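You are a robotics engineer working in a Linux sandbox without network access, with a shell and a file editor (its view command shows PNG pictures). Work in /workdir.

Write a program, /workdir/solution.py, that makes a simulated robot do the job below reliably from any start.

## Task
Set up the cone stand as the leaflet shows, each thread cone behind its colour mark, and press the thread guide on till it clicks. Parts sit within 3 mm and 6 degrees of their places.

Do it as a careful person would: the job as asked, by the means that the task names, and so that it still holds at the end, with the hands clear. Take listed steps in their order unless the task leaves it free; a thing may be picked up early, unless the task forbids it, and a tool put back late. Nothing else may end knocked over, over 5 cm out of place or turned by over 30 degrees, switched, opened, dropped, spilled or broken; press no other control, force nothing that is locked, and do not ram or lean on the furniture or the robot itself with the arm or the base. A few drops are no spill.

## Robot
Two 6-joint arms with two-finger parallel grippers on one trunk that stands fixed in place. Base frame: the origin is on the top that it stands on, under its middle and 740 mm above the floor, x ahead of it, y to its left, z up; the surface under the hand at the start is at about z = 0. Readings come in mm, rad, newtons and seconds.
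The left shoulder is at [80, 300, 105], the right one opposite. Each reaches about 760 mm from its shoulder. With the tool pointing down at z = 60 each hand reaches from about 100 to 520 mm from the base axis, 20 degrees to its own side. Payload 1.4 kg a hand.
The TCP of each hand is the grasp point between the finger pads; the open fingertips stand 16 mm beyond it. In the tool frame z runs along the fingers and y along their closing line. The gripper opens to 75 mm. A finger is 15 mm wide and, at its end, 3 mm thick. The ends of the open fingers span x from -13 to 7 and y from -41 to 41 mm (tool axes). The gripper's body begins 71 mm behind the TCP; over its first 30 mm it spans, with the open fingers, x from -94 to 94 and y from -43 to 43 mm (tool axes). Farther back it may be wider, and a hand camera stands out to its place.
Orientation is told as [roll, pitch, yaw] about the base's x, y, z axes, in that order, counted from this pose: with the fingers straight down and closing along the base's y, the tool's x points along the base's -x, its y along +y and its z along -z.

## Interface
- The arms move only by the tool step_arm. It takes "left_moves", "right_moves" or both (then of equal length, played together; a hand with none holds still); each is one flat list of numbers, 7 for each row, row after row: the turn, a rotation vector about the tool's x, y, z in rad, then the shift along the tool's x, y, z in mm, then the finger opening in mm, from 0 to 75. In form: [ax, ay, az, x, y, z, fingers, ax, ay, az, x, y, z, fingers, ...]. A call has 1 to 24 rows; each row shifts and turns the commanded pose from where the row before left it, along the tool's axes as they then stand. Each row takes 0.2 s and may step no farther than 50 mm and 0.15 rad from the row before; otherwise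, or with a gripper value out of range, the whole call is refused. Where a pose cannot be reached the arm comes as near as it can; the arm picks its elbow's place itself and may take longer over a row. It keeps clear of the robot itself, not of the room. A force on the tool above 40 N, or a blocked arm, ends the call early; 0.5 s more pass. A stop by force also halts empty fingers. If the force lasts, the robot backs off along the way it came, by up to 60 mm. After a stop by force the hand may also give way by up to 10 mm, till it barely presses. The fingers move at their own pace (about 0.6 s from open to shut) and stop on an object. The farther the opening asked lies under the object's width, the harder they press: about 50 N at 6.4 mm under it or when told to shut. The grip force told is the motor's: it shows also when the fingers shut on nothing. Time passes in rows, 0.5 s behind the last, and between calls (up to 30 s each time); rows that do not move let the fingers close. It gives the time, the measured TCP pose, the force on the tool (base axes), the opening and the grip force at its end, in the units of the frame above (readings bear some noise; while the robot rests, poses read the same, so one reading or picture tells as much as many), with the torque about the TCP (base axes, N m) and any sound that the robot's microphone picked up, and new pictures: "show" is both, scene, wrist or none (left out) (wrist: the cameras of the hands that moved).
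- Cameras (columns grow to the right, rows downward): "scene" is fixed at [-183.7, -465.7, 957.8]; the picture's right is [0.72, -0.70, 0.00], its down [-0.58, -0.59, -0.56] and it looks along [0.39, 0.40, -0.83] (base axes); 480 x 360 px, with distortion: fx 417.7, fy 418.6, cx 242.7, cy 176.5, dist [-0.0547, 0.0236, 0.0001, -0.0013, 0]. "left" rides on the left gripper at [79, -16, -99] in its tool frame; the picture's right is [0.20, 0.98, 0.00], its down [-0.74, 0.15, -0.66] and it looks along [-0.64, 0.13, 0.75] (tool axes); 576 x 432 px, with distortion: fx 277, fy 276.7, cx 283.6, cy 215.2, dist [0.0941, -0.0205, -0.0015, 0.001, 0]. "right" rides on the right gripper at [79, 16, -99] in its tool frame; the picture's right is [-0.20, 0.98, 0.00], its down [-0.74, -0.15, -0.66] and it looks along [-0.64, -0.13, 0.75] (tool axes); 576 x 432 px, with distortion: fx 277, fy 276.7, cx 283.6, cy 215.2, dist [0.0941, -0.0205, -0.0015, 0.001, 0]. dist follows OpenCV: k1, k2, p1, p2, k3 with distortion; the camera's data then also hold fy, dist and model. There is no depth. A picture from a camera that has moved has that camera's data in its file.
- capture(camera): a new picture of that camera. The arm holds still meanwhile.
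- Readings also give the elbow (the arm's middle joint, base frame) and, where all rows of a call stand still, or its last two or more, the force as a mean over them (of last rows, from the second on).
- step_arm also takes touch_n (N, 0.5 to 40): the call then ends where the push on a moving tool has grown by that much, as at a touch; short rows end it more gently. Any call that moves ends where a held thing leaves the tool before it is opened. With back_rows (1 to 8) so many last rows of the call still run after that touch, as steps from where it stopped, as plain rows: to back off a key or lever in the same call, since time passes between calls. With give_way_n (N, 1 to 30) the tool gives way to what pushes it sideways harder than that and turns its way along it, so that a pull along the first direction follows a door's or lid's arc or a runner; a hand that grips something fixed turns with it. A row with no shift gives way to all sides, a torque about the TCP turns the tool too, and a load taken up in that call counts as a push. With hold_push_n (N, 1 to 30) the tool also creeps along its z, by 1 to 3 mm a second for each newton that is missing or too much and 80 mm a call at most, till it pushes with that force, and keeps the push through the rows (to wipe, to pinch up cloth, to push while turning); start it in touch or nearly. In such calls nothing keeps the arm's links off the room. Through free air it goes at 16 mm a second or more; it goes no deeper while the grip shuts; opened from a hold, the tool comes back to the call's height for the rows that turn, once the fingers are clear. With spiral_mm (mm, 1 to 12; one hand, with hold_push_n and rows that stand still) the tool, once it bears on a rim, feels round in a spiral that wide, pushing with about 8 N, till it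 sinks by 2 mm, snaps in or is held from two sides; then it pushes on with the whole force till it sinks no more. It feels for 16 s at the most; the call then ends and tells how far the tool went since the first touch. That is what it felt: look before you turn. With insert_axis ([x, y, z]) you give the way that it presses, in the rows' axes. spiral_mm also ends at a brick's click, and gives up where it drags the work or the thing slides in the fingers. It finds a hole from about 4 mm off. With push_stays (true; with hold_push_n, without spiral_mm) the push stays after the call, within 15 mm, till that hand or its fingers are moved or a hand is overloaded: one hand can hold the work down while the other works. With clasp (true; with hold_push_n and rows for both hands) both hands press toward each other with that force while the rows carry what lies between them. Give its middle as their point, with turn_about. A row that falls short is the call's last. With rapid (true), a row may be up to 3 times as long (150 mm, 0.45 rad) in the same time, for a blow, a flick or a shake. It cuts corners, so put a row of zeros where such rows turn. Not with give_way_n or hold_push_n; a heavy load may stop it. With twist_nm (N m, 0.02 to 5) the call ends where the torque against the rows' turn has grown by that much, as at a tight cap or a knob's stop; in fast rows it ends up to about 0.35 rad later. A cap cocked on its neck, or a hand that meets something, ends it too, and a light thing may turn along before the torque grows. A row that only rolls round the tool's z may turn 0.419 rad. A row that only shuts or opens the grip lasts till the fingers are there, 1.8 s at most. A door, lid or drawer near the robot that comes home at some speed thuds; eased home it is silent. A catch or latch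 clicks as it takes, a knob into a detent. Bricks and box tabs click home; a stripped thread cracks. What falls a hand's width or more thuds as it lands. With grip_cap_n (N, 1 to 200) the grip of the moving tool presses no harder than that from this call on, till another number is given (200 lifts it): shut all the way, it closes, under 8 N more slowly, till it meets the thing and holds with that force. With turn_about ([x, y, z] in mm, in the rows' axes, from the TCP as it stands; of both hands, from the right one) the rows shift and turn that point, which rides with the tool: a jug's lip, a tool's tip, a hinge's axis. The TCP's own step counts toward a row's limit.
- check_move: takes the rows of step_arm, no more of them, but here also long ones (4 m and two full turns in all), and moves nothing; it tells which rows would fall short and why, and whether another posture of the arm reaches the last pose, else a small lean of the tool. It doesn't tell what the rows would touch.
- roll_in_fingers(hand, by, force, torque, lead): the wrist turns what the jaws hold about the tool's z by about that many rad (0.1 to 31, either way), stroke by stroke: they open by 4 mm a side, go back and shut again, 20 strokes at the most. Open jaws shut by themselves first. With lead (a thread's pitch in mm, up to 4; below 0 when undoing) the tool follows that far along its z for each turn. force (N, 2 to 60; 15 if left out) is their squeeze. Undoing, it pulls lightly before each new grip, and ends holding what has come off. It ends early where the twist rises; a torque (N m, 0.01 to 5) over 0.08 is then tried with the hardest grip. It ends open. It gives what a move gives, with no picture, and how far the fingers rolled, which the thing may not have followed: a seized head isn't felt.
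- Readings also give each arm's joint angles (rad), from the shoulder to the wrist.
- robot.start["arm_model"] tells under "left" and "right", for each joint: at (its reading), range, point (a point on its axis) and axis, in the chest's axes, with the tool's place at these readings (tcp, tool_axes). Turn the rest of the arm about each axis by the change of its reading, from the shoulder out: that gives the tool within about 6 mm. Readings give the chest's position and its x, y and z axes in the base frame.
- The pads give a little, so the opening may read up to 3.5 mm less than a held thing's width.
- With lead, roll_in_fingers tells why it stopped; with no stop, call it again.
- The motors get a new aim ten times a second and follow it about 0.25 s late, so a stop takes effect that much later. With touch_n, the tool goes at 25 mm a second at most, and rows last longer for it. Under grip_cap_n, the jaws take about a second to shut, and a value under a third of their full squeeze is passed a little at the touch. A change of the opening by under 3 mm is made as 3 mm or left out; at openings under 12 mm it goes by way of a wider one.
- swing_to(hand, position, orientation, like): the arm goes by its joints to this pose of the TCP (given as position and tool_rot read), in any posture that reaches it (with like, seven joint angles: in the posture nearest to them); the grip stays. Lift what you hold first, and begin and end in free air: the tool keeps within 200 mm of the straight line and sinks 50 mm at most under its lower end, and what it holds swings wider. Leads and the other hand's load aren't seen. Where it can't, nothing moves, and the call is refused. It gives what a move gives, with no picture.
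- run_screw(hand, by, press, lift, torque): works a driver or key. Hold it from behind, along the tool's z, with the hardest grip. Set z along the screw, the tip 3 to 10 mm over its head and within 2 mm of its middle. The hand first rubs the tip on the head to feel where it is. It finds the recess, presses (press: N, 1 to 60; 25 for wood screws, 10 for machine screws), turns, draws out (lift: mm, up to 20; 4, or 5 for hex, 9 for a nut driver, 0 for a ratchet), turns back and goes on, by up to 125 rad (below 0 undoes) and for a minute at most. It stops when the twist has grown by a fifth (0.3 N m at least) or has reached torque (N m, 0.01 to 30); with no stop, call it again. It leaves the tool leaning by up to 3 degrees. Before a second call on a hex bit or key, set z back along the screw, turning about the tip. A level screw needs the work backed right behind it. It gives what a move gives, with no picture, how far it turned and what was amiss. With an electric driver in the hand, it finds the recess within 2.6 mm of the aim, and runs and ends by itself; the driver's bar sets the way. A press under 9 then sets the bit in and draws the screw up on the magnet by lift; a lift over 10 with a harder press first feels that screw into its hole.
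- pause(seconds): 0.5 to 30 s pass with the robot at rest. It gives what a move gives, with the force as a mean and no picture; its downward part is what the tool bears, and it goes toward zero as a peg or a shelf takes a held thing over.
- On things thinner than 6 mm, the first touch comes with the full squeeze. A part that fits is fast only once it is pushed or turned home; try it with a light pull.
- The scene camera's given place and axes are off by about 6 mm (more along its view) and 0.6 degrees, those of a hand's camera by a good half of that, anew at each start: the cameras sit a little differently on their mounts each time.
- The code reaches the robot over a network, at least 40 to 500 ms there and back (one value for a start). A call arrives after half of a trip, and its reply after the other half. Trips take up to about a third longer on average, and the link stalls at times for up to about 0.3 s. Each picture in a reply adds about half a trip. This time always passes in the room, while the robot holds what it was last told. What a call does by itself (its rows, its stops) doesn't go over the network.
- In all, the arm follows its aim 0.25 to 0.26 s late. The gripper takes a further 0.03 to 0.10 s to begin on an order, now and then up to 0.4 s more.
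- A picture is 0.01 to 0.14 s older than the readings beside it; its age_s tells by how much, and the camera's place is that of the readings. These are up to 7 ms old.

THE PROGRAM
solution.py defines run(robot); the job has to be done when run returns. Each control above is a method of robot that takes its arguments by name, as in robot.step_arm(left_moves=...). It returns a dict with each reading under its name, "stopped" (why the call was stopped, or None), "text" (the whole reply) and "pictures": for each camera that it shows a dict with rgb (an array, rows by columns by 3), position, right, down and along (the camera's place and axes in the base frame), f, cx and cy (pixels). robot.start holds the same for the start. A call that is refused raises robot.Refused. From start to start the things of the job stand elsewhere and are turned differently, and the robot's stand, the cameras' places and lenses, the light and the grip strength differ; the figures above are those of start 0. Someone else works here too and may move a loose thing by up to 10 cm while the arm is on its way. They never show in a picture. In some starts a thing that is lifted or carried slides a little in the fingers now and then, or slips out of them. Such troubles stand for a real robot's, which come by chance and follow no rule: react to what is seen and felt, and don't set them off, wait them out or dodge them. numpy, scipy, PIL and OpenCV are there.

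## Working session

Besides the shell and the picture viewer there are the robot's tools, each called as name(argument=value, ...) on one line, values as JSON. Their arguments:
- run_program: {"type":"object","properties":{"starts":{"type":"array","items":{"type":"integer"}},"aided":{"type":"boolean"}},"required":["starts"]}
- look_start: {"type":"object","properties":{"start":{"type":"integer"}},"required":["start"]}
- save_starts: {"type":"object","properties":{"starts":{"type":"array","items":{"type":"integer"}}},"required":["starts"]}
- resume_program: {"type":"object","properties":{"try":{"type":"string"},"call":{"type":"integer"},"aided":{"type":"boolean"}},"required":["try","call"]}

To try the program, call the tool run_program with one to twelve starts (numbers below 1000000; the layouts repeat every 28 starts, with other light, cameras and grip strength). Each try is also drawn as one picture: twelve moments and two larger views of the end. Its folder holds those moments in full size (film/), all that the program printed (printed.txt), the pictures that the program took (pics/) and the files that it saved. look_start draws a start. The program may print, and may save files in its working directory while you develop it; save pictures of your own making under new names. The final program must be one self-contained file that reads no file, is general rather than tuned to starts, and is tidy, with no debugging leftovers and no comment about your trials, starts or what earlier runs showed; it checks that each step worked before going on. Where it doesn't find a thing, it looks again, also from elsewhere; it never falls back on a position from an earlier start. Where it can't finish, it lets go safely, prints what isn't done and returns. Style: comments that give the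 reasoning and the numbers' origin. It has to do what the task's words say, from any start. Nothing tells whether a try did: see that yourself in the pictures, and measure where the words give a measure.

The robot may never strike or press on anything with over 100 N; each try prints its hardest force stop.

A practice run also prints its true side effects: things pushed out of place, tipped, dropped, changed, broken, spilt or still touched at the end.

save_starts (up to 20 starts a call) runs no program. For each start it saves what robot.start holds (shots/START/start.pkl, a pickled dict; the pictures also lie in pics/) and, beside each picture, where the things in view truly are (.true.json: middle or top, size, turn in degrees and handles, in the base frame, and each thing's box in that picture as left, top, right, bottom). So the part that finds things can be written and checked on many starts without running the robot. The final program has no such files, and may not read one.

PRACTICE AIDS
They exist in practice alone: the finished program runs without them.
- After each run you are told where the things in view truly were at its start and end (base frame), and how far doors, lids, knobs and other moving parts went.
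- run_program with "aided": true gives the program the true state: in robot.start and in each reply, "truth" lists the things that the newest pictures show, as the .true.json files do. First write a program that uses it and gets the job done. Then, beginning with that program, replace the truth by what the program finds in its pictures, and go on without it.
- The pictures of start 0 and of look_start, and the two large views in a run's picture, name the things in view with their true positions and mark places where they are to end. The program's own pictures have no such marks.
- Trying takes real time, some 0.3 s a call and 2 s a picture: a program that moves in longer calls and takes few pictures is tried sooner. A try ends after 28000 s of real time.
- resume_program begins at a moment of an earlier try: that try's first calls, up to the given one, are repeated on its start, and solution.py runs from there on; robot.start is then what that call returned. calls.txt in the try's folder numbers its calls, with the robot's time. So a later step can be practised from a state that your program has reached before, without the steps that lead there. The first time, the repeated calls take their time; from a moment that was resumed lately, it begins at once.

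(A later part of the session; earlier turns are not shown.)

```bash
cd /workdir; cat src/e_plans.py
```

```text
# ---------------------------------------------------------------- planning

BACK_OFF = 55.0      # the open hand comes and goes along its fingers by this much
LIFT = 35.0          # takes any part off its peg or out of its socket (26 mm at most)
HOVER = 24.0         # a part waits this far over the tip of its seat to be measured
SUNK = 2.5           # flat supports count as this much lower, since fingertips must come close to them
ROOMY = 20.0         # the gap wanted on the way between places


class Scene:
    """The arms and all things known, with the questions of where a hand may go."""

    def __init__(self, arms):
        self.arms, self.things = arms, []
        self.stand = None         # the base, once it is found
        self.stand_found = True   # whether it was in its place when last looked for
        self.floor = 0.0          # the level up to which things may reach that are not known, or have been moved
        self.mast_foot = None     # where the mast's lower end was last known to be
        self.walls = []
        self.setbacks = []        # tool poses at which something went wrong; others are preferred
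        self.random = np.random.default_rng(0)

    def of(self, kind):
        return [t for t in self.things if t.kind is kind]

    def update(self):
        """Mounted parts go with the base, and held ones with their hand."""
        for thing in self.things:
            if thing.seat is not None:
                thing.place = self.stand.place @ thing.seat
        for arm in self.arms:
            if arm.load:
                arm.load.place = arm.tool @ inverse(arm.grip.tool)
        for thing in self.of(MAST):
            self.mast_foot = where(thing.place)

    def loose(self):
        return [t for t in self.things if all(t is not arm.load for arm in self.arms)]

    def assembly(self):
        """The base and those mounted parts whose outlines help to locate it."""
        return [self.stand] + [t for t in self.things if t.seat is not None and t.kind.look != "dark"]

    def other(self, arm):
        return self.arms[arm is self.arms[0]]

    def fixtures(self, without=()):
        """The things, the arms' feet, and the pole of the scene camera between them."""
        solids = [lathe((50, 0), (50, 700), count=8) - 20 * X]
        solids += [lathe((55, 0), (55, 140), count=8) + arm.chain.foot for arm in self.arms]
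        for thing in self.loose():
            if thing not in without:
                solids += [s - SUNK * UP * (k < thing.kind.flat) for k, s in enumerate(thing.solids())]
        return solids

    def obstacles(self, arm=None, without=(), also=()):
        """What a hand must keep clear of. Given an arm, the other arm is among it, as it stands and as in `also`.

        The robot's own guard wants a wider berth between its arms than their shapes do.
        """
        limbs = [b[0] for b in self.other(arm).bodies(self.other(arm).q[None])] if arm else []
        return Obstacles(self.fixtures(without) + self.walls + [block(3000, 3000, -100, -SUNK)], [*limbs, *also])

    def gaps(self, arm, q, obstacles):
        """For each posture, the gap to the obstacles and the height over what may stand unknown on the table."""
        bodies = arm.bodies(q)
        gap = np.minimum(obstacles.gap(bodies), arm.load_gap(q) if arm.load else FAR)
        return np.stack([gap, np.concatenate(bodies, 1)[..., 2].min(1) - self.floor], -1)

    def way(self, arm, goal):
        """Joint angles from where the arm is to `goal`, clear of everything; None if no such way is found.

        Tried are the straight way in joint space and ways bent at two points: first by raising the whole arm about
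        its shoulder, then at random round the best so far.
        """
        start, obstacles = arm.q, self.obstacles(arm)
        length = norm((goal - start) * JOINT_REACH)
        t = np.linspace(0, 1, int(length / 22) + 10)
        t = 0.5 * t + 0.5 * t * t * (3 - 2 * t)         # gentler at both ends
        bends = np.array([np.interp(t, (0, 0.22, 0.78, 1), hat) for hat in ((0, 1, 0, 0), (0, 0, 1, 0))]).T
        ends, ramp = self.gaps(arm, np.array([start, goal]), obstacles), 0.3 * length * t[:, None]
        if ends[1, 0] < -3:
            return None
        wanted = np.minimum(ROOMY, np.minimum(ends[0] + ramp, ends[1] + ramp[::-1])).ravel()
        rooms = np.minimum(0.02, arm.room(np.array([start, goal])).min() - 1e-6)
        raises = np.zeros((16, 2, 6))
        raises[..., 1] = -grid((0.0, 0.1, 0.22, 0.4), (0.0, 0.1, 0.22, 0.4))
        best, best_cost, best_short = None, np.inf, np.inf
        for attempt in range(9):
            if attempt < 2:
                trials = raises[1:] if attempt else raises[:1]
            else:
                trials = best + self.random.normal(size=(24, 2, 6)) * (0.15, 0.15, 0.2, 0.2, 0.15, 0.15) * (0.6 + attempt % 2)
            paths = start + np.outer(t, goal - start) + bends @ trials
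            short = np.maximum(0, wanted - self.gaps(arm, paths.reshape(-1, 6), obstacles).reshape(len(paths), -1))
            cost = (short ** 2).sum(1) + 0.2 * norm(np.diff(paths, axis=1) * JOINT_REACH).sum(1)
            cost = cost + 1e6 * (arm.room(paths).min(1) < rooms)
            if cost.min() < best_cost:
                k = cost.argmin()
                best, best_cost, path = trials[k], cost[k], paths[k]
                best_short = (short[k] / np.maximum(wanted, 6)).max() if best_cost < 1e6 else np.inf
            if best_short < (0.15 if attempt < 3 else 0.4):
                break
        return path[1:] if best_short < 0.6 else None

    def viewpoints(self, arm, point, distance, seen=(), through=(), also=(), across=None, steep=0.65):
        """Joint angles from which the arm's camera has a free view of a point, best first.

        The point is put into the near half of the picture, which the fingers leave free. The things in `through`
        don't count as blocking the view, and the solids in `also` are kept clear of. Preferred are postures unlike
        those in `seen`, lines of sight 60 degrees off the direction `across`, and those whose sine is at least `steep`.
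        """
        heading = np.arctan2(*(point - arm.chain.foot)[1::-1])
        yaw, tilt, roll, down, aside = self.random.uniform((-110, -20, -30, 3, -25), (110, 75, 30, 22, 25), (12000, 5)).T * DEG
        stretch = self.random.uniform(-0.25, 0.85, len(yaw))       # from 0.8 to 2.3 times the distance wished for
        tools = aimed(heading + yaw, tilt) @ about(X, roll)
        sight = unit(np.c_[np.tan(aside), -np.tan(down), np.ones(len(yaw))]) * distance * np.exp(stretch)[:, None]
        tools = shifted(tools, point - where(tools @ arm.mount @ pose(sight)))
        eyes, q = where(tools @ arm.mount), arm.angles_for(tools)
        cost = arm.strain(tools) + 3 * stretch ** 2 + 5 * aside ** 2 + 6 * (down - 18 * DEG) ** 2 + 0.1 * norm(q - arm.q)
        cost += 4 * np.maximum(0, steep - unit(eyes - point)[:, 2])
        for earlier in seen:
            cost += 2.5 * np.exp(-(norm(q - earlier) / 0.6) ** 2)
        if across is not None:
            cost += 4 * (np.abs(unit((eyes - point) * (1, 1, 0)) @ across) - 0.5) ** 2
        order = np.argsort(cost)[:np.isfinite(cost).sum()]
        other, obstacles = self.other(arm), self.obstacles(arm, also=also)
        limbs = [b[0] for b in other.bodies(other.q[None], loaded=False)]
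        screens, barrier = Obstacles(self.fixtures(through) + limbs), Obstacles(limbs)
        for batch in np.array_split(order, max(1, len(order) // 100)):
            if len(batch):
                line = np.stack([eyes[batch], point + 35 * unit(eyes[batch] - point)], 1)
                free = (self.gaps(arm, q[batch], obstacles).min(1) > ROOMY) & (screens.gap([line]) > 0)
                # A way can be bent round the other hand, but not to its far side.
                yield from (goal for goal in q[batch[free]] if barrier.gap(arm.bodies(np.linspace(arm.q, goal, 20))).min() > -10)

    def spare_places(self, thing, stances):
        """Poses on the bare table, within reach of both hands or where the part is, with room for it all round."""
        spots = np.vstack([grid(np.arange(110, 450, 30), np.arange(-330, 331, 30), (0,)), where(thing.place) * (1, 1, 0)])
        places = shifted(stances[None], spots[:, None]).reshape(-1, 4, 4)
        fixtures, solids = Obstacles(self.fixtures([thing])), [apply(places, s) for s in thing.kind.solids]
        gaps = np.minimum(fixtures.gap(solids[:1]), 2 * fixtures.gap(solids))       # a rod may reach over a tray
        return places[gaps > 14], (FAR - gaps[gaps > 14]) / FAR

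    def misgivings(self, tools):
        """A cost for tool poses that are like those of earlier setbacks."""
        steps = [step_between(tool, tools) * (4, 4, 4, 0.02, 0.02, 0.02) for tool in self.setbacks]
        return sum(2 * np.exp(-norm(step) ** 2) for step in steps)

    def route(self, thing, seat=None):
        """The next leg of the best way for a part to the pose `seat`, or else to the table; None if there is none."""
        kind = thing.kind
        yaws = about(UP, circle(12))
        usual = kind.stances[:1] if kind.round else yaws @ kind.stances[0]
        choices = [[], usual, [*usual, *(y @ s for s in kind.stances[1:2] for y in yaws)]]
        if thing not in self.loose():       # if all else fails, it is put down as it hangs in the fingers
            choices.append(yaws @ shifted(thing.place, -where(thing.place) * (1, 1, 0) - np.vstack(thing.solids())[:, 2].min() * UP))
        for stances in choices:
            spare, crowding = self.spare_places(thing, np.reshape(stances, (-1, 4, 4)))
            holds = Holds(self, thing, np.concatenate([[thing.place, thing.place if seat is None else seat], spare]))
            goals = np.r_[False, seat is not None, [seat is None] * len(spare)].astype(bool)
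            leg = holds.first_leg(np.r_[0, 0, RELAY_COST + crowding], goals)
            if leg and (len(stances) or leg.cost < RELAY_COST):
                break
        return leg

    def pressing(self, point):
        """The arm and tool pose that give way least when pressing down on a point with shut fingers, or None."""
        ways = grid(circle(24), np.arange(0, 71, 5) * DEG)
        tools = pose(point) @ aimed(ways[:, 0], ways[:, 1]) @ pose(-FINGERTIP)
        raised, obstacles, options = shifted(tools, BACK_OFF * UP), self.obstacles(without=self.of(GUIDE) + self.of(MAST)), []
        for arm in self.arms:
            q = arm.angles_for(tools)
            pressed = q + (FIRM_PUSH + 2) * arm.yielding(q)
            cost = arm.strain(tools, 0.07) + arm.strain(raised) + self.misgivings(tools)
            cost += norm(where(arm.tool_at(pressed)) - where(tools)) / 50
            fine = (arm.room(pressed) > 0) & (obstacles.gap(arm.bodies(q, 0)) > 15)
            options += [(c, arm, tool) for c, tool in zip(cost[fine], tools[fine]) if np.isfinite(c)]
        return min(options, key=lambda option: option[0])[1:] if options else None


Leg = namedtuple("Leg", "cost arm grip take give last")      # `take` and `give` are the tool's poses at its two ends
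JOINT_REACH = np.array([400, 450, 350, 240, 170, 90])    # about how far the hand moves for a radian of each joint
RELAY_COST = 3.0                                         # as much as a grip with a very flat view


def flatness(tools):
    """A cost for the tool's tilt. Past some 30 degrees the camera's view gets flat, and a push downward makes the
    soft wrist swerve forward, which wedges a part on its spindle."""
    tilt = np.arctan2(-tools[..., 2, 0], -tools[..., 2, 2]) / DEG
    return (np.clip(tilt - 25, 0, 65) / 14) ** 2 + (np.maximum(0, 10 - tilt) / 25) ** 2


class Holds:
    """The costs of holding a part, by [place, arm, grip, turn]. Gaps to things are costly to check and added on demand.

    Place 0 is where the part is, place 1 its seat, the others are on the table.
    """

    def __init__(self, scene, thing, places):
        kind, holders = thing.kind, [arm for arm in scene.arms if arm.load is thing]
        self.scene, self.kind, self.places = scene, kind, places
        self.grips = grips = [arm.grip for arm in holders] + kind.grips
        self.obstacles, self.checked = Obstacles(scene.fixtures([thing]) + scene.walls), set()
        self.tools = places[:, None, None] @ kind.turns @ np.array([g.tool for g in grips])[:, None]
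        self.rises = np.where(np.arange(len(places)) == 1, kind.depth + HOVER, LIFT)
        self.cost = np.full((len(places), 2) + self.tools.shape[1:3], np.inf)
        # A grip never comes out quite as planned, so plans keep a reserve that the grip in hand may use up.
        self.reserve = np.arange(len(grips)) >= len(holders)
        hand = np.vstack(finger_solids(kind.grips[0].width) + palm_solids(1) + palm_solids(-1))
        lowest = np.stack([(tools[..., 2, :3] @ hand.T).min(-1) for tools in self.tools.swapaxes(0, 1)], 1)
        table = self.narrowness(lowest + self.tools[..., 2, 3] + SUNK, self.reserve[:, None])
        for a, arm in enumerate(scene.arms):
            p, g, t = np.nonzero(np.isfinite(table))
            p, g, t = np.array([p, g, t])[:, np.isfinite(arm.strain(self.tools[p, g, t], 0))]
            tools, margins = self.tools[p, g, t], 0.015 + 0.015 * self.reserve[g]
            cost = arm.strain(tools, margins) + sum(arm.strain(stop, margins) / 2 for stop in self.stops(tools, self.rises[p]))
            awkward = np.array([grip.cost for grip in grips])[g] + kind.steep * flatness(tools)
            self.cost[p, a, g, t] = cost + table[p, g, t] + scene.misgivings(tools) + np.where(p == 1, 1.3, 0.3) * awkward
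        for arm in holders:       # a part in the hand can start out only as it is held
            self.cost[0] = np.inf
            self.cost[0, scene.arms.index(arm), 0] = 0
            self.checked |= {(0, 0), (0, 1)}

    @staticmethod
    def stops(tools, rises):
        return tools @ pose(-BACK_OFF * UP), shifted(tools, np.multiply.outer(rises, UP))

    @staticmethod
    def narrowness(gap, reserve):
        """The cost of a gap. Shapes are drawn a few mm too large, and the last steps to a part are made by touch."""
        cost = 2 * np.maximum(0, 1 - gap / 12) ** 2 + 2 * RELAY_COST * reserve * (gap < 1)
        return np.where(gap > 2 * reserve - 6, cost, np.inf)

    def check(self, p, a):
        """Adds the cost of narrow gaps at one place, for one arm; tells whether that was still to do."""
        if (p, a) in self.checked:
            return False
        self.checked.add((p, a))
        arm, cost = self.scene.arms[a], self.cost[p, a]
        for g, grip in enumerate(self.grips):
            near = np.isfinite(cost[g])
            if near.any():
                tools = self.tools[p, g, near]
                backed, raised = self.stops(tools, self.rises[p])
                swept = arm.angles_for(np.concatenate([tools, tools @ pose(-BACK_OFF / 2 * UP), backed, raised]))
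                bodies = arm.bodies(swept, grip.width + self.kind.play, loaded=False)
                cost[g, near] += self.narrowness(self.obstacles.gap(bodies).reshape(4, -1).min(0), self.reserve[g])
        return True

    def first_leg(self, tolls, goals):
        """The first leg of the cheapest chain of up to four from place 0 to one of the goals, or None."""
        while True:
            cost = self.cost.min(3).reshape(len(self.places), -1)
            rest = np.where(goals, 0, np.inf)       # the cost from each place on
            links = []
            for _ in range(4):
                arrive = cost + (rest + tolls)[:, None]
                arrive[0] = np.inf
                through = cost + arrive.min(0)
                links.append((through.argmin(1), arrive.argmin(0)))
                rest = np.where(goals, 0, through.min(1))
            if not np.isfinite(rest[0]):
                return None
            legs, p = [], 0
            for ways, ends in links[::-1]:
                if not goals[p]:
                    legs.append((p, *divmod(ways[p], len(self.grips)), ends[ways[p]]))
                    p = legs[-1][3]
            if not any([self.check(place, a) for p, a, _, end in legs for place in (p, end)]):
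                _, a, g, end = legs[0]
                take, give = (self.tools[p, g, self.cost[p, a, g].argmin()] for p in (0, end))
                return Leg(rest[0], self.scene.arms[a], self.grips[g], take, give, end == 1)
```

```bash
cd /workdir; cat src/f_seeing.py
```

```text
# ---------------------------------------------------------------- seeing

def fingers_kind(opening):
    """The fingers' outlines; farther back than these, the real fingers are rounded."""
    solids = finger_solids(opening)
    keeps = (lambda p, eye: p[:, 2] > -10.4,
             lambda p, eye: (p[:, 2] < -11.8) & (p[:, 2] > np.where(p[:, 0] < -5, -24, -38)))
    return Kind("fingers", "dark", solids, [Outline(s, DARK, keep=keeps[k % 2]) for k, s in enumerate(solids)])


def levelled(place):
    return about(UP, yaw_of(place), where(place))


class Calibration:
    """Finds the arms' errors from sightings of things that stand on the table, all seen from several postures."""

    def __init__(self, arms):
        self.arms, self.sightings, self.cuts, self.cost = arms, [], set(), 0.0

    def add(self, view, landmark, seen):
        """A landmark that someone has moved shows as a jump in the misfit; its sightings are then cut in two."""
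        weight = np.linalg.cholesky(np.linalg.inv(seen.doubt + spread((0.12, 0.12, 1e4 if seen.kind.round else 0.12), 0.6))).T
        self.sightings.append((view.arm, view.reading, landmark, inverse(view.camera) @ seen.place, weight))
        best = self.solve(self.cuts)
        if best[0] > self.cost + 30:
            options = [self.solve(self.cuts | {k}) for k, s in enumerate(self.sightings) if s[2] is landmark]
            best = min([(best[0] - 15, *best[1:])] + options[1:], key=lambda option: option[0])
        self.cost, self.cuts, errors, places = best
        for arm, values in zip(self.arms, errors):
            arm.errors = values
        for (_, _, thing, _, _), place in zip(self.sightings, places):
            thing.place = place

    def solve(self, cuts):
        arms, readings, landmarks, seen, weights = zip(*self.sightings)
        readings, seen, weights = np.array(readings), np.array(seen), np.array(weights)
        keys = [(id(mark), sum(c <= k and landmarks[c] is mark for c in cuts)) for k, mark in enumerate(landmarks)]
        firsts = [keys.index(key) for key in dict.fromkeys(keys)]
        index = np.array([firsts.index(keys.index(key)) for key in keys])
        mine = [np.array([a is arm for a in arms]) for arm in self.arms]
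        # A tray or the base lies flat on the table; a cone stands on its tray or, less likely, beside it.
        sizes = np.array([(1e-4, 1e-4, 1, 100, 100, 0.2) if landmarks[k].kind.flat else (0.01, 0.01, 1, 100, 100, 2)
                          for k in firsts])

        def believed(errors):
            cameras = np.empty_like(seen)
            for arm, rows, values in zip(self.arms, mine, errors):
                if rows.any():
                    cameras[rows] = arm.true_camera(readings[rows], values)
            return cameras @ seen

        guesses = levelled(believed([arm.errors for arm in self.arms])[firsts])
        guesses[:, 2, 3] = [0 if landmarks[k].kind.flat else BOARD_TOP for k in firsts]
        split = 2 * len(ERROR_SIZES)

        def unpack(x):
            return x[:split].reshape(2, -1) * ERROR_SIZES, nudged(guesses, x[split:].reshape(-1, 6) * sizes)[index]

        def misfit(x):
            errors, places = unpack(x)
            return np.r_[(weights @ step_between(believed(errors), places)[..., None]).ravel(), x]

        start = np.r_[np.ravel([arm.errors / ERROR_SIZES for arm in self.arms]), np.zeros(sizes.size)]
        result = least_squares(misfit, start, loss="soft_l1", f_scale=3, x_scale="jac", ftol=1e-3, max_nfev=20)
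        return (result.cost, cuts, *unpack(result.x))


UNKNOWN_HEIGHT = 120.0      # the cones' tops; only the mast and the leaflet are taller
TABLE = ((60, 640), (-780, 480))      # x and y of what the hands can reach on it


class Eyes:
    """Takes pictures and keeps the scene's things in line with them."""

    def __init__(self, robot, scene):
        self.robot, self.scene = robot, scene
        self.postures = {arm: [] for arm in scene.arms}      # from where each arm has looked round lately

    def measure_mount(self, arm, picture):
        """The camera sits some 3 mm off its given place; the fingers in its picture show where."""
        fingers, = fit([View(picture, arm.given_mount)], [Thing(fingers_kind(arm.width), HERE, spread(0.3, 3.6))],
                       reaches=(14, 10, 7, 5, 3, 2))
        if fingers.support > arm.mount_support:
            arm.mount, arm.mount_support = inverse(fingers.place) @ arm.given_mount, fingers.support

    def picture(self, arm):
        picture = self.robot.capture(camera=arm.side)["pictures"][arm.side]
        arm.reading = camera_of(picture) @ inverse(arm.given_mount)
        if arm.mount_support < 0.85 and arm.width > 70:
            self.measure_mount(arm, picture)
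        self.scene.update()
        view, other = View(picture, arm.camera), self.scene.other(arm)
        view.arm, view.reading = arm, arm.reading
        view.blot(view.free, [b[0] for b in arm.bodies(arm.q[None], loaded=False)[:5]], 4)
        view.blot(view.free, [b[0] for b in other.bodies(other.q[None], loaded=False)], 3)
        return view

    def travel(self, arm, goal):
        """Moves an arm to these joint angles if there is a clear way."""
        path = self.scene.way(arm, goal)
        if path is not None:
            arm.follow(path)
        return path is not None

    def go_to_see(self, arm, point, distance, **wishes):
        """Brings an arm's camera before a point; tells whether that could be done."""
        return any(self.travel(arm, goal) for goal in islice(self.scene.viewpoints(arm, point, distance, **wishes), 3))

    def look_round(self, arm, point, count):
        """Up to `count` views of the things round a point, each from a new posture."""
        near = [t for t in self.scene.things if norm((where(t.place) - point)[:2]) < 100]
        for _ in range(0 if arm.load else count):
            self.park(self.scene.other(arm))
            if self.go_to_see(arm, point, 260, seen=self.postures[arm], through=near):
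                self.postures[arm] = self.postures[arm][-7:] + [arm.q]
                view = self.picture(arm)
                view.blot(view.free, [s for a in self.scene.arms if a.load for s in a.load.solids()], 6)
                yield view

    def park(self, arm):
        """Folds an arm up at its own side, high over the trays. An arm with a load stays where it is."""
        tool = about(UP, arm.sign * 50 * DEG, arm.chain.foot) @ shifted(aimed(0, 32 * DEG), (190, 0, 225))
        if not arm.load and norm(arm.angles_for(tool) - arm.q) > 0.1:
            self.travel(arm, arm.angles_for(tool))

    @staticmethod
    def candidates(views, kind, stances, known=(), area=TABLE):
        """Rough poses of a kind, best first; what the `known` things of the same look cover does not count."""
        greys = {"dark": ("dark",), "metal": ("dark", "pale", "metal"), "pale": ("pale",)}.get(kind.look, (kind.look,))
        alike = [s for t in known if t.kind.look in greys for s in t.solids()]
        images = [view.blot(view.likeness(kind.look), alike, 2) for view in views]
        spots = grid(*(np.arange(*ends, kind.pitch) for ends in area), (0,))
        for thing in (t for t in known if t.kind is LEAFLET):      # its edge and its drawings would pass for parts
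            spots = spots[Obstacles(thing.solids()).gap([spots[:, None] + 15 * UP]) > 20]
        if len(kind.cores) == 1 and not kind.flat:     # the middle's look rules out most spots; the mast may lie across the base
            centres = spots + apply(stances, kind.middle).mean(0)
            votes = np.array([view.lookup(image, view.local(centres)) / norm(view.local(centres)) ** 2
                              for view, image in zip(views, images)])
            spots = spots[votes.sum(0) > 0.1 * np.abs(votes).sum(0) - 1e-9 * (kind is MAST)]
        return sweep(views, images, kind, stances, spots, (10 if kind is GUIDE else 50) * DEG)    # its hub tells no heading

    def sight(self, view, kind, last=None):
        """A landmark in a single view whose camera may be degrees and centimetres off."""
        if last is None:
            stances = kind.headed(HERE)
            middle, reach = where(view.camera) + 240 * unit(view.camera[:3, 2] * (1, 1, 0)), 230
        else:          # 100 mm for someone's doing, and some more for the arm's error
            stances = about(UP, yaw_of(last) + np.arange(-30, 31, 5) * DEG)[:1 if kind.round else None]
            middle, reach = where(last), 130
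        guesses = self.candidates([view], kind, shifted(stances, BOARD_TOP * kind.round * UP),
                                  area=middle[:2, None] + (-reach, reach))
        found = [fit([view], [Thing(kind, guess, spread(4, 20))], reaches=(16, 11, 7, 5, 3, 2, 2))[0]
                 for guess in islice(guesses, 4)]
        best = max(found, key=lambda t: t.count * t.support, default=None)
        return best if best and best.support > 0.66 and best.count > (30 if kind.round else 70) else None

    def survey(self):
        """Finds the base, the pad tray and the cones, and calibrates both arms on them; returns the views."""
        scene, (left, right) = self.scene, self.scene.arms
        scene.floor, scene.things = UNKNOWN_HEIGHT, []
        calibration, landmarks, views = Calibration(scene.arms), {}, []
        plain, cones = base(), list(CONES.values())

        def study(view, kinds):
            views.append(view)
            for kind in kinds:
                view.camera = view.arm.camera
                found = self.sight(view, kind, landmarks[kind].place if kind in landmarks else None)
                if found:
                    if kind not in landmarks:
                        landmarks[kind] = Thing(kind, found.place)
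                        scene.things.append(landmarks[kind])
                    calibration.add(view, landmarks[kind], found)

        def middle(kinds):
            return np.mean([apply(landmarks[k].place, k.middle) for k in kinds if k in landmarks], 0)

        for arm, kinds, heading in ((left, [FULL_TRAY], -15), (right, cones, -30), (right, [plain], 40)):
            for aside, radius in ((0, 130), (-28, 130), (28, 130), (0, 210), (-45, 190), (45, 190)):
                if not all(kind in landmarks for kind in kinds):
                    if self.travel(arm, arm.angles_for(arm.drawn_in((heading + aside) * DEG, radius))):
                        study(self.picture(arm), kinds)
            if not any(kind in landmarks for kind in kinds):
                raise Trouble(f"the {kinds[0].name} is not to be seen")
        # The table stands in a corner, whose right wall is 235 mm or more past the middle of the cones. Till the
        # leaflet is found, a wider one is taken to stand close behind the base.
        scene.walls = [block(3000, 200, 0, 1000) + (middle(cones)[1] - 210 - 100) * Y,
                       LEAFLET.solids[0] * (1, 1.5, 1) + middle([plain]) + 140 * X]
        for arm, kinds, count in ((right, [plain], 4), (right, cones, 3), (right, [FULL_TRAY], 1), (left, [plain], 4),
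                                  (left, [FULL_TRAY], 4)):
            for view in self.look_round(arm, middle(kinds), count):
                study(view, kinds)
        for view in views:
            view.camera = view.arm.true_camera(view.reading, view.arm.errors)
        scene.stand, tray = landmarks[plain], landmarks[FULL_TRAY]
        tray.kind = TRAY
        scene.things += [Thing(PAD, tray.place @ pose(p)) for p in PAD_PLACES] + [Thing(MAST, tray.place @ pose(MAST_PLACE))]
        return views

    def read_marks(self, views):
        """The colours of the base's marks, in the order of the spindles."""
        spots = apply(self.scene.stand.place, np.array([m.mean(0) for m in marks()]))
        likes = {colour: sum(v.lookup(v.likeness(colour), v.local(spots)) for v in views) for colour in CONES}
        return max(permutations(CONES), key=lambda order: sum(likes[colour][k] for k, colour in enumerate(order)))

    @staticmethod
    def refine(views, kind, guess, others, leaning=False):
        """Fits one thing in the views that show it best; if that looks promising, its lookalikes are tried as well.

        A part may also be `leaning` on a tray's edge, by more than a fit finds from an upright guess.
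        """
        doubt = spread(10, 6) if isinstance(kind, Part) else spread((0.2, 0.2, 4), (8, 8, 0.7))
        if kind is MAST:      # it mirrors the wood, but it either stands in a socket or lies on a wide face
            doubt = spread(0.7, 2) if lean_of(guess) < 10 * DEG else spread((10, 10, 0.7), 6)
        chosen = [views[k] for k in clearest(views, apply(guess, np.vstack(kind.cores)), 3)] or views[-1:]
        leans = pose(kind.middle) @ about(lathe((1, 0), count=6), 20 * DEG) @ pose(-kind.middle)
        found = []
        for twist, handicap in [(HERE, 0), *kind.lookalikes, *((lean, 0.08) for lean in leans if leaning)]:
            if not found or found[0][1].support > 0.38:
                thing, = fit(chosen, [Thing(kind, guess @ twist, doubt)], others, reaches=(10, 10, 7, 4, 3, 2))
                found.append((thing.support - handicap, thing))
        return max(found, key=lambda pair: pair[0])[1]

    def detect(self, views, kind, number, known, area=TABLE, stances=None):
        """Up to `number` things of a kind that the views show, besides the `known` things."""
        found = []

        def offer(thing, enough):
            """False fits have up to half of their outline met, true ones mostly over three quarters."""
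            middle = apply(thing.place, kind.middle)
            apart = all(norm(middle - apply(t.place, t.kind.middle)) > 22 for t in known + found if t.kind.look == kind.look)
            if len(found) < number and apart and thing.support > enough and thing.count > (100 if kind is MAST else 35):
                found.append(thing)

        for group in stances or [shifted(kind.headed(s), z * UP) for s in kind.stances for z in kind.levels]:
            tried = []
            for guess in islice(self.candidates(views, kind, group, known + found, area), 6 + 2 * number + 22 * (kind in (GUIDE, MAST))):
                tried.append(self.refine(views, kind, guess, known + found))
                offer(tried[-1], 0.8)
                if len(found) == number:
                    return found
            for thing in sorted(tried, key=lambda t: -t.support)[:2 * number]:
                offer(self.refine(views, kind, thing.place, known + found, kind.round), 0.6)
            if len(found) == number:
                break
        return found

    def find_fallen(self, views, kind, number):
        """Loose parts, wherever they lie. The mast lands on its foot and topples from there, which tells its ends apart."""
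        if kind is not MAST:
            return self.detect(views, kind, number, self.scene.loose())
        foot = self.scene.mast_foot
        found = self.detect(views, MAST, 1, self.scene.loose(), foot[:2, None] + (-240, 240))
        for thing in found:
            ways = thing.place, thing.place @ about(X, np.pi, MAST_LENGTH * UP)
            thing.place = min(ways, key=lambda place: norm((where(place) - foot)[:2]))
        return found

    def fills(self, views, thing):
        """Whether a thing's look fills its outline; that tells more than edges do where dark stands on dark."""
        others = [s for t in self.scene.loose() if t not in (thing, self.scene.stand) for s in t.solids()]
        hits = []
        for view in views:
            inside = cv2.erode(1 - view.blot(np.ones_like(view.free), thing.solids()[:1], 1), np.ones((7, 7), np.uint8))
            hits += list(view.likeness(thing.kind.look)[view.blot(inside & view.free, others, 1) > 0] > -0.5)
        return len(hits) < 60 or np.mean(hits) > 0.55

    def confirm(self, views, thing):
        """Whether a thing is still there, which holds unless near views show otherwise. Its pose is kept up."""
        kind = thing.kind
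        views = [v for v in views if norm(apply(thing.place, kind.middle) - where(v.camera)) < 380 + kind.radius]
        if not views or (thing.seat is not None and kind is HOLDER):
            return self.fills(views, thing)
        found = self.refine(views, kind, thing.place, [t for t in self.scene.loose() if t is not thing])
        if found.shown > 30 and not found.convincing:
            return False
        if found.shown > 30 and thing.seat is None:
            thing.place = found.place
        self.scene.update()
        return thing.seat is None or found.shown <= 30 or norm(where(found.place) - where(thing.place)) < 9

    def take_stock(self, views, doubted):
        """Brings the scene in line with these views. Returns the missing kinds of part, and the base if it is missing.

        Mounted parts can't get away, so only those in `doubted` are checked.
        """
        scene, missing = self.scene, []

        def seek(kind, near, stances=None, without=None):
            known = [t for t in scene.loose() if t is not without and not (without is scene.stand and t.seat is not None)]
            return self.detect(views, kind, 1, known, np.asarray(near)[:2, None] + (-130, 130), stances)

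        for thing in [t for t in scene.loose() if not isinstance(t.kind, Part)]:     # faint things stay as known if not found
            if not self.confirm(views, thing):
                headings = about(UP, yaw_of(thing.place) + np.arange(-45, 46, 5) * DEG)
                found = seek(thing.kind, where(thing.place), [headings], thing)
                thing.place = found[0].place if found else thing.place
                missing += [thing.kind] * (thing is scene.stand and not found)
                scene.update()
        for thing in [t for t in scene.loose() if isinstance(t.kind, Part) and (t.seat is None or t in doubted)]:
            if not self.confirm(views, thing):
                scene.things.remove(thing)
        aloft = {MAST: [scene.of(TRAY)[0].place @ pose(MAST_PLACE), scene.stand.place @ pose(PLATE_TOP * UP)],
                 GUIDE: [t.place @ pose((MAST_LENGTH - GUIDE.depth) * UP) for t in scene.of(MAST) if t.seat is not None]}
        for kind in (PAD, HOLDER, *CONES.values(), GUIDE, MAST):
            number = (len(SPINDLES) if kind in (PAD, HOLDER) else 1) - len(scene.of(kind))
            if number:
                found = [self.refine(views, kind, place, scene.loose()) for place in aloft.get(kind, ())]
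                found = [t for t in found if t.support > 0.75 and t.count > 35][:1] or self.find_fallen(views, kind, number)
                scene.things += found
                missing += [kind] * (len(found) < number)
        for kind, parts in ((CONE_TRAY, list(CONES.values())), (REST, [GUIDE])):
            places = [where(t.place) for t in scene.things if t.kind in parts]
            if places and not scene.of(kind):
                scene.things += seek(kind, np.mean(places, 0))
        if not scene.of(LEAFLET):
            scene.things += seek(LEAFLET, where(scene.stand.place) + 230 * X, [about(UP, np.arange(-40, 41, 5) * DEG)])
        if scene.of(LEAFLET):
            del scene.walls[1:]
        return missing

    def search(self, spots, views=(), doubted=()):
        """Looks round these spots and takes stock; while something is missing, it looks farther afield."""
        scene, views, missing = self.scene, list(views), list(CONES.values())
        for stage in range(4):
            scene.floor = UNKNOWN_HEIGHT if set(missing) & set(CONES.values()) else 55.0     # a holder on a tray
            for arm in scene.arms:
                for spot in spots:
                    views += self.look_round(arm, spot, int(arm.sign * spot[1] > -180) + int(arm.sign * spot[1] > -40))
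            before = scene.loose()
            missing = self.take_stock(views, doubted) if views else missing
            if not missing:
                break
            if stage == 0:      # where they were, or where their like are kept
                homes = [TRAY if kind in (PAD, HOLDER, MAST) else REST if kind is GUIDE else CONE_TRAY for kind in missing]
                spots = [*spots[-1:], *(where(t.place) for t in before if t not in scene.things or t.kind in homes)][:4]
            else:
                spots = grid([(400,), (180,), ()][stage - 1], np.arange(-520, 400, 180), (20,))
        scene.floor = 55.0 if missing else 30.0
        scene.stand_found = scene.stand.kind not in missing
        if not scene.stand_found:
            raise Trouble("the base is not to be seen")

    @staticmethod
    def expected(thing, arm):
        """A thing as a fit's first guess. In a hand it is free mainly to pivot about the closing line, and to slide."""
        if not arm:
            return Thing(thing.kind, thing.place, spread(1 if thing.kind is MAST else 4, 3))
        to_part = carried(inverse(arm.grip.tool))
        doubt = spread((0.5, 1.2, 0.7) if thing.kind is MAST else (3, 4, 2), (2, 0.8, 2))
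        return Thing(thing.kind.held, thing.place, to_part @ doubt @ to_part.T)

    @staticmethod
    def slipped(views, arm, guess, others):
        """The best fit for a load that has swung between the fingertips or slid down, sought in steps of 8 and 12 mm."""
        pivot = arm.tool @ pose(PINCH)
        slips = grid(np.arange(-48, 49, 8), (0, 12, 24))
        places = pivot @ about(Y, slips[:, 0] / guess.kind.radius) @ inverse(pivot) @ guess.place
        found = [fit(views, [Thing(guess.kind, place, 2 * guess.doubt)], others, (14, 7, 3, 2), 2)[0]
                 for place in shifted(places, -slips[:, 1:] * UP)]
        return found[np.argmax([t.count / (t.shown + 5) for t in found] - slips.clip(-24, 24) ** 2 @ (1e-4, 2e-4))]

    def measure(self, views, thing, with_stand=False):
        """Refits a thing that should be about where it is believed to be, and the stand if asked; returns the fit."""
        scene = self.scene
        scene.update()
        arm = next((arm for arm in scene.arms if arm.load is thing), None)
        members = [t for t in scene.assembly() if with_stand and t is not thing]
        others = [t for t in scene.things if t is not thing and t not in members]
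        # A cone has nearly 2 mm of play on its holder, the mast next to none in its socket.
        stand = [Thing(t.kind, t.place, spread(0.7, 3) if t is scene.stand else spread(0.1, 0.2) if t.kind is MAST
                       else spread(0.3, (1.2, 1.2, 0.4)), t.seat) for t in members]
        guess, reaches = self.expected(thing, arm), (22, 10, 5, 3, 2, 2)
        found = fit(views, stand + [guess], others, reaches, 2)
        if arm and found[-1].support < 0.6:
            guess.place = self.slipped(views, arm, guess, others + found[:-1]).place
            again = fit(views, stand + [guess], others, reaches[1:], 1)
            found = again if again[-1].support > max(found[-1].support + 0.15, 0.67) else found
        if with_stand:
            scene.stand_found = found[0].convincing or found[0].shown < 30
            if not scene.stand_found:
                raise Trouble("the base is not where it was")
            scene.stand.place = found[0].place
        if not (found[-1].convincing or (arm and found[-1].support > 0.4)):       # the fingers feel that a load is there
            raise Trouble(f"the {thing.kind.name} is not where it was")
        thing.place = found[-1].place
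        if arm:
            arm.grip = Grip(0 * UP, inverse(thing.place) @ arm.tool, 0 * UP, arm.grip.width)
        scene.update()
        return found[-1]
```

```bash
cd /workdir; cat src/g_job.py
```

```text
# ---------------------------------------------------------------- the job

class Seat(namedtuple("Seat", "kind stand offset")):
    """Where a kind of part belongs on the base."""

    @property
    def place(self):
        return self.stand.place @ self.offset

    def miss(self, thing):
        """How far a part is above this seat, beside it, and turned from it."""
        step = step_between(self.place, self.kind.nearest(thing.place, self.place))
        return step[5], norm(step[3:5]), norm(step[:3])

    def over(self, arm, height):
        """The tool pose that holds the arm's load this high over the seat."""
        return self.kind.nearest(self.place @ pose(height * UP), arm.tool @ inverse(arm.grip.tool)) @ arm.grip.tool

    def take(self, thing):
        thing.place = self.kind.nearest(self.place, thing.place) if self.kind.round else self.place
        thing.seat = inverse(self.stand.place) @ thing.place


class Job:
    def __init__(self, robot):
        self.arms = [Arm(robot, side) for side in ("left", "right")]
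        self.scene = Scene(self.arms)
        self.eyes = Eyes(robot, self.scene)
        self.colours = None                   # of the marks
        self.part, self.seat = None, None     # what is being worked on
        for arm in self.arms:
            self.eyes.measure_mount(arm, robot.start["pictures"][arm.side])

    @property
    def carrier(self):
        return next((arm for arm in self.arms if arm.load), None)

    @property
    def clicked(self):
        return any(sound in arm.heard for arm in self.arms for sound in ("click", "snap"))

    def prepare(self):
        for arm in self.arms:      # straight up from between whatever is near, then back toward the shoulder
            arm.slide(shifted(aimed(yaw_of(arm.tool @ DOWNWARD), 15 * DEG), where(arm.tool) * (1, 1, 0) + 175 * UP))
            arm.slide(arm.drawn_in(arm.q[0], 170), 25)
        views = self.eyes.survey()
        self.colours = self.eyes.read_marks(views)
        self.scene.stand.kind = base(self.colours)
        self.eyes.search([], views[3:])

    def open_seats(self):
        """The empty seats of the first of the leaflet's steps that is not done."""
        on_pad, on_mast = PLATE_TOP + 8, PLATE_TOP + MAST_LENGTH - GUIDE.depth
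        steps = [[(PAD, u, PLATE_TOP) for u in SPINDLES], [(HOLDER, u, on_pad) for u in SPINDLES],
                 [(CONES[colour], u, on_pad) for colour, u in zip(self.colours, SPINDLES)],
                 [(MAST, 0, PLATE_TOP)], [(GUIDE, 0, on_mast)]]
        self.scene.update()
        for step in steps:
            empty = [Seat(kind, self.scene.stand, pose((u, 0, z))) for kind, u, z in step
                     if not any(t.seat is not None and abs(t.seat[0, 3] - u) < 1 for t in self.scene.of(kind))]
            if empty:
                return empty
        return []

    def choose(self, things):
        """One of these parts and a seat for it, with the first leg of its route; None if no part has one.

        Far seats come first, so that no hand has to reach over mounted parts; near parts, for the same reason.
        """
        pairs, best = [(thing, seat) for seat in self.open_seats() for thing in things if thing.kind is seat.kind], None
        stock = sum(where(thing.place) / len(pairs) for thing, _ in pairs)
        for thing, seat in sorted(pairs, key=lambda pair: (-norm(where(pair[1].place) - stock), where(pair[0].place)[0])):
            leg = self.scene.route(thing, seat.place)
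            if leg and (best is None or leg.cost < best[2].cost):
                best = thing, seat, leg
            if best and best[2].cost < 2 * RELAY_COST:
                break
        return best

    def advance(self):
        """Picks up a part unless one is held, and brings it to its seat or to a place on the way there."""
        scene = self.scene
        if not self.carrier:
            self.part, free = None, [t for t in scene.things if isinstance(t.kind, Part) and t.seat is None]
            plate = Obstacles([apply(scene.stand.place, block(344, 96, 0, 100))])
            in_the_way = [t for t in free if plate.gap([s[None] for s in t.solids()])[0] < 0]
            self.part, self.seat, leg = self.choose(in_the_way) or self.choose(free) or (None, None, None)
            if not leg:
                raise Trouble(f"no {self.open_seats()[0].kind.name} is to be seen that can be brought to its place")
            scene.setbacks.append(leg.take)      # till it has turned out otherwise
            self.pick(leg.arm, self.part, leg.grip, leg.take)
            scene.setbacks.pop()
        leg = scene.route(self.part, self.seat.place) or scene.route(self.part)
        if not leg:
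            raise Trouble(f"no room to put the {self.part.kind.name} down")
        scene.setbacks.append(leg.give)
        if leg.last:
            self.put_on(leg.arm, self.seat, leg.give)
        else:
            self.set_down(leg.arm, leg.give)
            self.look([leg.arm], self.part)
        scene.setbacks.pop()

    def go(self, arm, tool):
        self.eyes.park(self.scene.other(arm))
        if not self.eyes.travel(arm, arm.angles_for(tool)):
            raise Trouble(f"no clear way for the {arm.side} hand")

    def look(self, arms, thing, with_stand=False):
        return self.eyes.measure([self.eyes.picture(arm) for arm in arms], thing, with_stand)

    def lift_off(self, arm):
        """Raises a load till it is clear of any spindle, peg or socket."""
        self.scene.update()
        thing, rise = arm.load, LIFT + 5 - np.vstack(arm.load.solids())[:, 2].min()
        for above, beside, _ in (seat.miss(thing) for seat in self.open_seats() if seat.kind is thing.kind):
            rise = max(rise, thing.kind.depth + HOVER - above) if beside < 25 else rise
        if rise > 5:
            arm.slide(shifted(arm.tool, rise * UP), 5)

    def pick(self, arm, thing, grip, tool):
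        kind = thing.kind
        arm.fingers(grip.width + kind.play)
        self.go(arm, tool @ pose(-BACK_OFF * UP))
        for _ in range(3):       # seen from here, the part's pose bears the same error as the hand's
            self.look([arm], thing)
            thing.place = kind.nearest(thing.place, tool @ inverse(grip.tool))
            tool = thing.place @ grip.tool
            if norm(where(tool @ pose(-BACK_OFF * UP)) - where(arm.tool)) < 7:
                break
            arm.slide(tool @ pose(-BACK_OFF * UP))
        short = arm.approach(tool, tool[:3, 2], 1.5)
        if kind is MAST and apply(tool, PINCH)[2] < 22:      # lying, it is only 8 mm high: the fingertips feel for the table
            arm.sink(8)
            tool = shifted(tool, (where(arm.tool) - where(tool))[2] * UP)
        elif short > (4 if kind in (PAD, GUIDE) else 7):     # these two are held by the very fingertips
            raise Trouble(f"the fingers met something before the {kind.name}")
        for _ in range(2):       # felt springs back late, so the grip is slack for the first second
            arm.fingers(kind.shut, grip_cap_n=kind.squeeze)
        if not (kind.shut or grip.width) - 6 < arm.width < grip.width + 3:
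            raise Trouble(f"the fingers did not shut on the {kind.name}")
        # The fingers centre the part and set it square between them; what they missed by otherwise stays.
        taken = nudged(grip.tool, step_between(tool, arm.tool) * (0, 1, 0, 1, 0, 1))
        arm.load, arm.grip = thing, Grip(0 * UP, taken, 0 * UP, grip.width)
        self.lift_off(arm)
        if kind is not MAST:      # its own hand's camera sees too little of the mast
            self.look([arm], thing)
        if norm(where(arm.grip.tool) - where(taken)) > 13:      # it would not stay in the fingers for long
            arm.sink(np.vstack(thing.solids())[:, 2].min() + 5)
            self.release(arm)
            raise Trouble(f"the {kind.name} slid in the fingers")

    def post_watcher(self, arm, seat, seen=()):
        """Brings the other hand's camera to see the seat from the side, out of the carrying hand's way.

        Where the cones hide the socket, a view of the mast above them still tells where its foot is.
        """
        watcher, kind = self.scene.other(arm), seat.kind
        tip, seated = apply(seat.place, (kind.depth + HOVER / 2) * UP), seat.over(arm, 0)
        way = arm.angles_for(np.array([seat.over(arm, kind.depth / 2), seated, seated @ pose(-BACK_OFF * UP)]))
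        wishes = dict(seen=seen, also=[solid for body in arm.bodies(way, loaded=False) for solid in body], steep=0.45,
                      across=unit((tip - where((watcher if seen else arm).camera)) * (1, 1, 0)))
        aims = ((0, 200), (70, 200), (70, 300)) if kind is MAST else ((0, 150), (0, 260))
        return any(self.eyes.go_to_see(watcher, tip + higher * UP, distance, **wishes) for higher, distance in aims)

    def enter(self, arm, seat, cameras, thorough):
        """Lines the load up over its seat and lowers it by a part of the way; tells whether it went on."""
        thing, depth = arm.load, seat.kind.depth
        for _ in range(3):
            self.look(cameras, thing, True)
            miss = step_between(arm.tool, seat.over(arm, depth + HOVER))
            if norm(miss[3:]) < 8 and norm(miss[:3]) < 2.5 * DEG:
                break
            if norm(miss[3:]) > 30 or norm(miss[:3]) > 12 * DEG:       # more than the room kept round the hand allows for
                raise Trouble(f"the {thing.kind.name} is far off its line")
            arm.slide(seat.over(arm, depth + HOVER), 4)
        arm.approach(seat.over(arm, depth + 13), -UP, 0.8)      # the joints' slack is then taken up as it will stay
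        views = [self.eyes.picture(camera) for camera in cameras]
        if thorough and len(cameras) > 1 and self.post_watcher(arm, seat, [cameras[1].q]):
            views.append(self.eyes.picture(cameras[1]))
        self.eyes.measure(views, thing, True)
        arm.approach(seat.over(arm, depth + 3), -UP, 0.6)
        arm.sink((where(arm.tool) - where(seat.over(arm, depth - 14)))[2])
        above, beside, turned = seat.miss(self.look(cameras, thing, True))
        return above < depth - 6 and beside < 4.5 and turned < 10 * DEG

    def put_on(self, arm, seat, tool):
        scene, thing, kind = self.scene, arm.load, seat.kind
        hover = shifted(tool, (kind.depth + HOVER) * UP)
        self.go(arm, hover)
        cameras = [arm, scene.other(arm)] if self.post_watcher(arm, seat) else [arm]
        # A flat hand's camera looks past the stand. With no other to watch, it takes the stand's measure beforehand.
        if len(cameras) == 1 and flatness(tool) > 1 and self.eyes.go_to_see(arm, apply(seat.place, kind.depth * UP), 200):
            self.look(cameras, thing, True)
            self.go(arm, hover)
        for each in self.arms:      # only a click from now on counts
            each.heard = ""
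        for attempt in range(3):      # the mast's foot is out of its own hand's sight, so that takes a third view
            if self.enter(arm, seat, cameras, attempt or kind is MAST):
                break
            self.lift_off(arm)
        else:
            raise Trouble(f"the {kind.name} does not go on")
        arm.sink(seat.miss(thing)[0] + 3)
        scene.update()
        if seat.miss(thing)[0] > 7:
            raise Trouble(f"the {kind.name} sticks on its way down")
        seat.take(thing)
        self.release(arm)
        if kind is HOLDER:
            if not self.eyes.fills([self.eyes.picture(arm)], thing):
                raise Trouble("the cone holder is not on its pad")
            return
        found = self.look(cameras, thing, True)
        if np.any(np.abs(seat.miss(found)) > (5, 5, 6 * DEG)):      # the task's limits, and 2 mm for the pictures' error
            thing.seat, thing.place = None, found.place
            raise Trouble(f"the {kind.name} does not sit right")

    def set_down(self, arm, tool):
        self.go(arm, shifted(tool, LIFT * UP))
        if not arm.approach(shifted(tool, 10 * UP), -UP, 3.0):
            arm.sink((where(arm.tool) - where(tool))[2] + 8)
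        arm.slide(shifted(arm.tool, DEAD_BAND / 2 * UP))      # eases the push, or the hand would jump as it lets go
        self.release(arm)

    def release(self, arm):
        self.scene.update()
        opening = arm.grip.width + arm.load.kind.play
        arm.load = None
        arm.fingers(opening)
        arm.slide(arm.tool @ pose(-BACK_OFF * UP), 8)

    def press_guide(self):
        """Held by its rod, the guide would cant under a firm push. So the shut fingers press on the hub itself."""
        self.part = guide = self.scene.of(GUIDE)[0]
        top = apply(guide.place, HUB_TOP * UP)
        arm, tool = self.scene.pressing(top) or (None, None)
        if not arm:
            raise Trouble("no hand can press on the thread guide")
        self.scene.setbacks.append(tool)
        arm.fingers(40)
        self.go(arm, shifted(tool, BACK_OFF * UP))
        tool = shifted(tool, apply(self.look([arm], guide).place, HUB_TOP * UP) - top)
        arm.fingers(0)
        arm.approach(shifted(tool, 4 * UP), -UP)
        arm.sink(16, 7)
        arm.press(lambda: self.clicked)
        arm.slide(shifted(arm.tool, BACK_OFF * UP))
        if not self.clicked:
            raise Trouble("the thread guide did not click")

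    def get_clear(self, arm):
        """Takes a hand out of whatever it was in the middle of. It keeps a part that it still holds."""
        scene, thing = self.scene, arm.load
        arm.fingers(arm.opening)
        if thing and arm.holding:
            return self.lift_off(arm)
        if thing:
            scene.update()
            above, beside, _ = self.seat.miss(thing)
            if beside < 8 and above < thing.kind.depth + 2 * HOVER:      # it may have dropped into place
                self.seat.take(thing)
            else:
                scene.things.remove(thing)
        arm.load, obstacles = None, scene.obstacles(arm)
        if arm.opening < WIDE_OPEN and (thing or arm.holding):
            arm.fingers(max(arm.width, arm.grip.width if thing else 0) + 12)
        if obstacles.gap(arm.bodies(arm.q[None]))[0] < 15 or thing:
            ways = [between(arm.tool, shifted(arm.tool, BACK_OFF * way), 4) for way in (-arm.tool[:3, 2], UP)]
            ways = [way for way in ways if np.isfinite(arm.strain(way[-1], 0))]
            if ways:
                arm.slide(max(ways, key=lambda way: obstacles.gap(arm.bodies(arm.angles_for(way))).sum())[-1], 8)

    def put_aside(self, arm):
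        leg = self.scene.route(arm.load)
        if not leg:
            raise Trouble(f"no room to put the {arm.load.kind.name} down")
        self.set_down(arm, leg.give)

    def regain(self):
        """After a setback: frees the hands, and finds out where everything is now."""
        scene, part = self.scene, self.part
        for arm in self.arms:
            self.get_clear(arm)
        if self.carrier and part.kind is not MAST:
            try:
                self.look([self.carrier], part)
            except Trouble:       # it has turned in the fingers
                self.put_aside(self.carrier)
        if self.carrier and scene.stand_found:
            return
        spots = [where(t.place) * (1, 1, 0) for t in (scene.stand, None if self.carrier else part) if t]
        self.eyes.search(spots, doubted=[part])
        for seat in self.open_seats():
            for thing in scene.of(seat.kind):
                if thing.seat is None and thing in scene.loose() and np.all(np.abs(seat.miss(thing)) < (7, 7, 10 * DEG)):
                    seat.take(thing)

    def work(self):
        """Goes on with the job from wherever it stands."""
        if self.colours is None:
            self.prepare()
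        else:
            self.regain()
        while self.open_seats():
            self.advance()
        if not self.clicked:
            self.press_guide()

    def leave(self):
        """Puts down what is held and takes the hands away."""
        for arm in self.arms:
            self.get_clear(arm)
            if arm.load:
                self.put_aside(arm)
        for arm in self.arms:
            self.eyes.park(arm)
            arm.fingers(WIDE_OPEN)

    def report(self):
        if self.colours is None:
            return "Not done: nothing is set up, as the stand and its parts were not found."
        if self.open_seats():
            names = ", ".join(seat.kind.name for seat in self.open_seats())
            return f"Not done: still to go on are {names}, and the parts of any later steps."
        return "Done." if self.clicked else "Not done: the thread guide is on the mast, but it has not clicked."


def run(robot):
    job = Job(robot)
    for task, tries in ((job.work, 20), (job.leave, 3)):
        for _ in range(tries):
            try:
                task()
                break
            except (Trouble, robot.Refused) as trouble:
                print("Setback:", trouble)
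    print(job.report())
```

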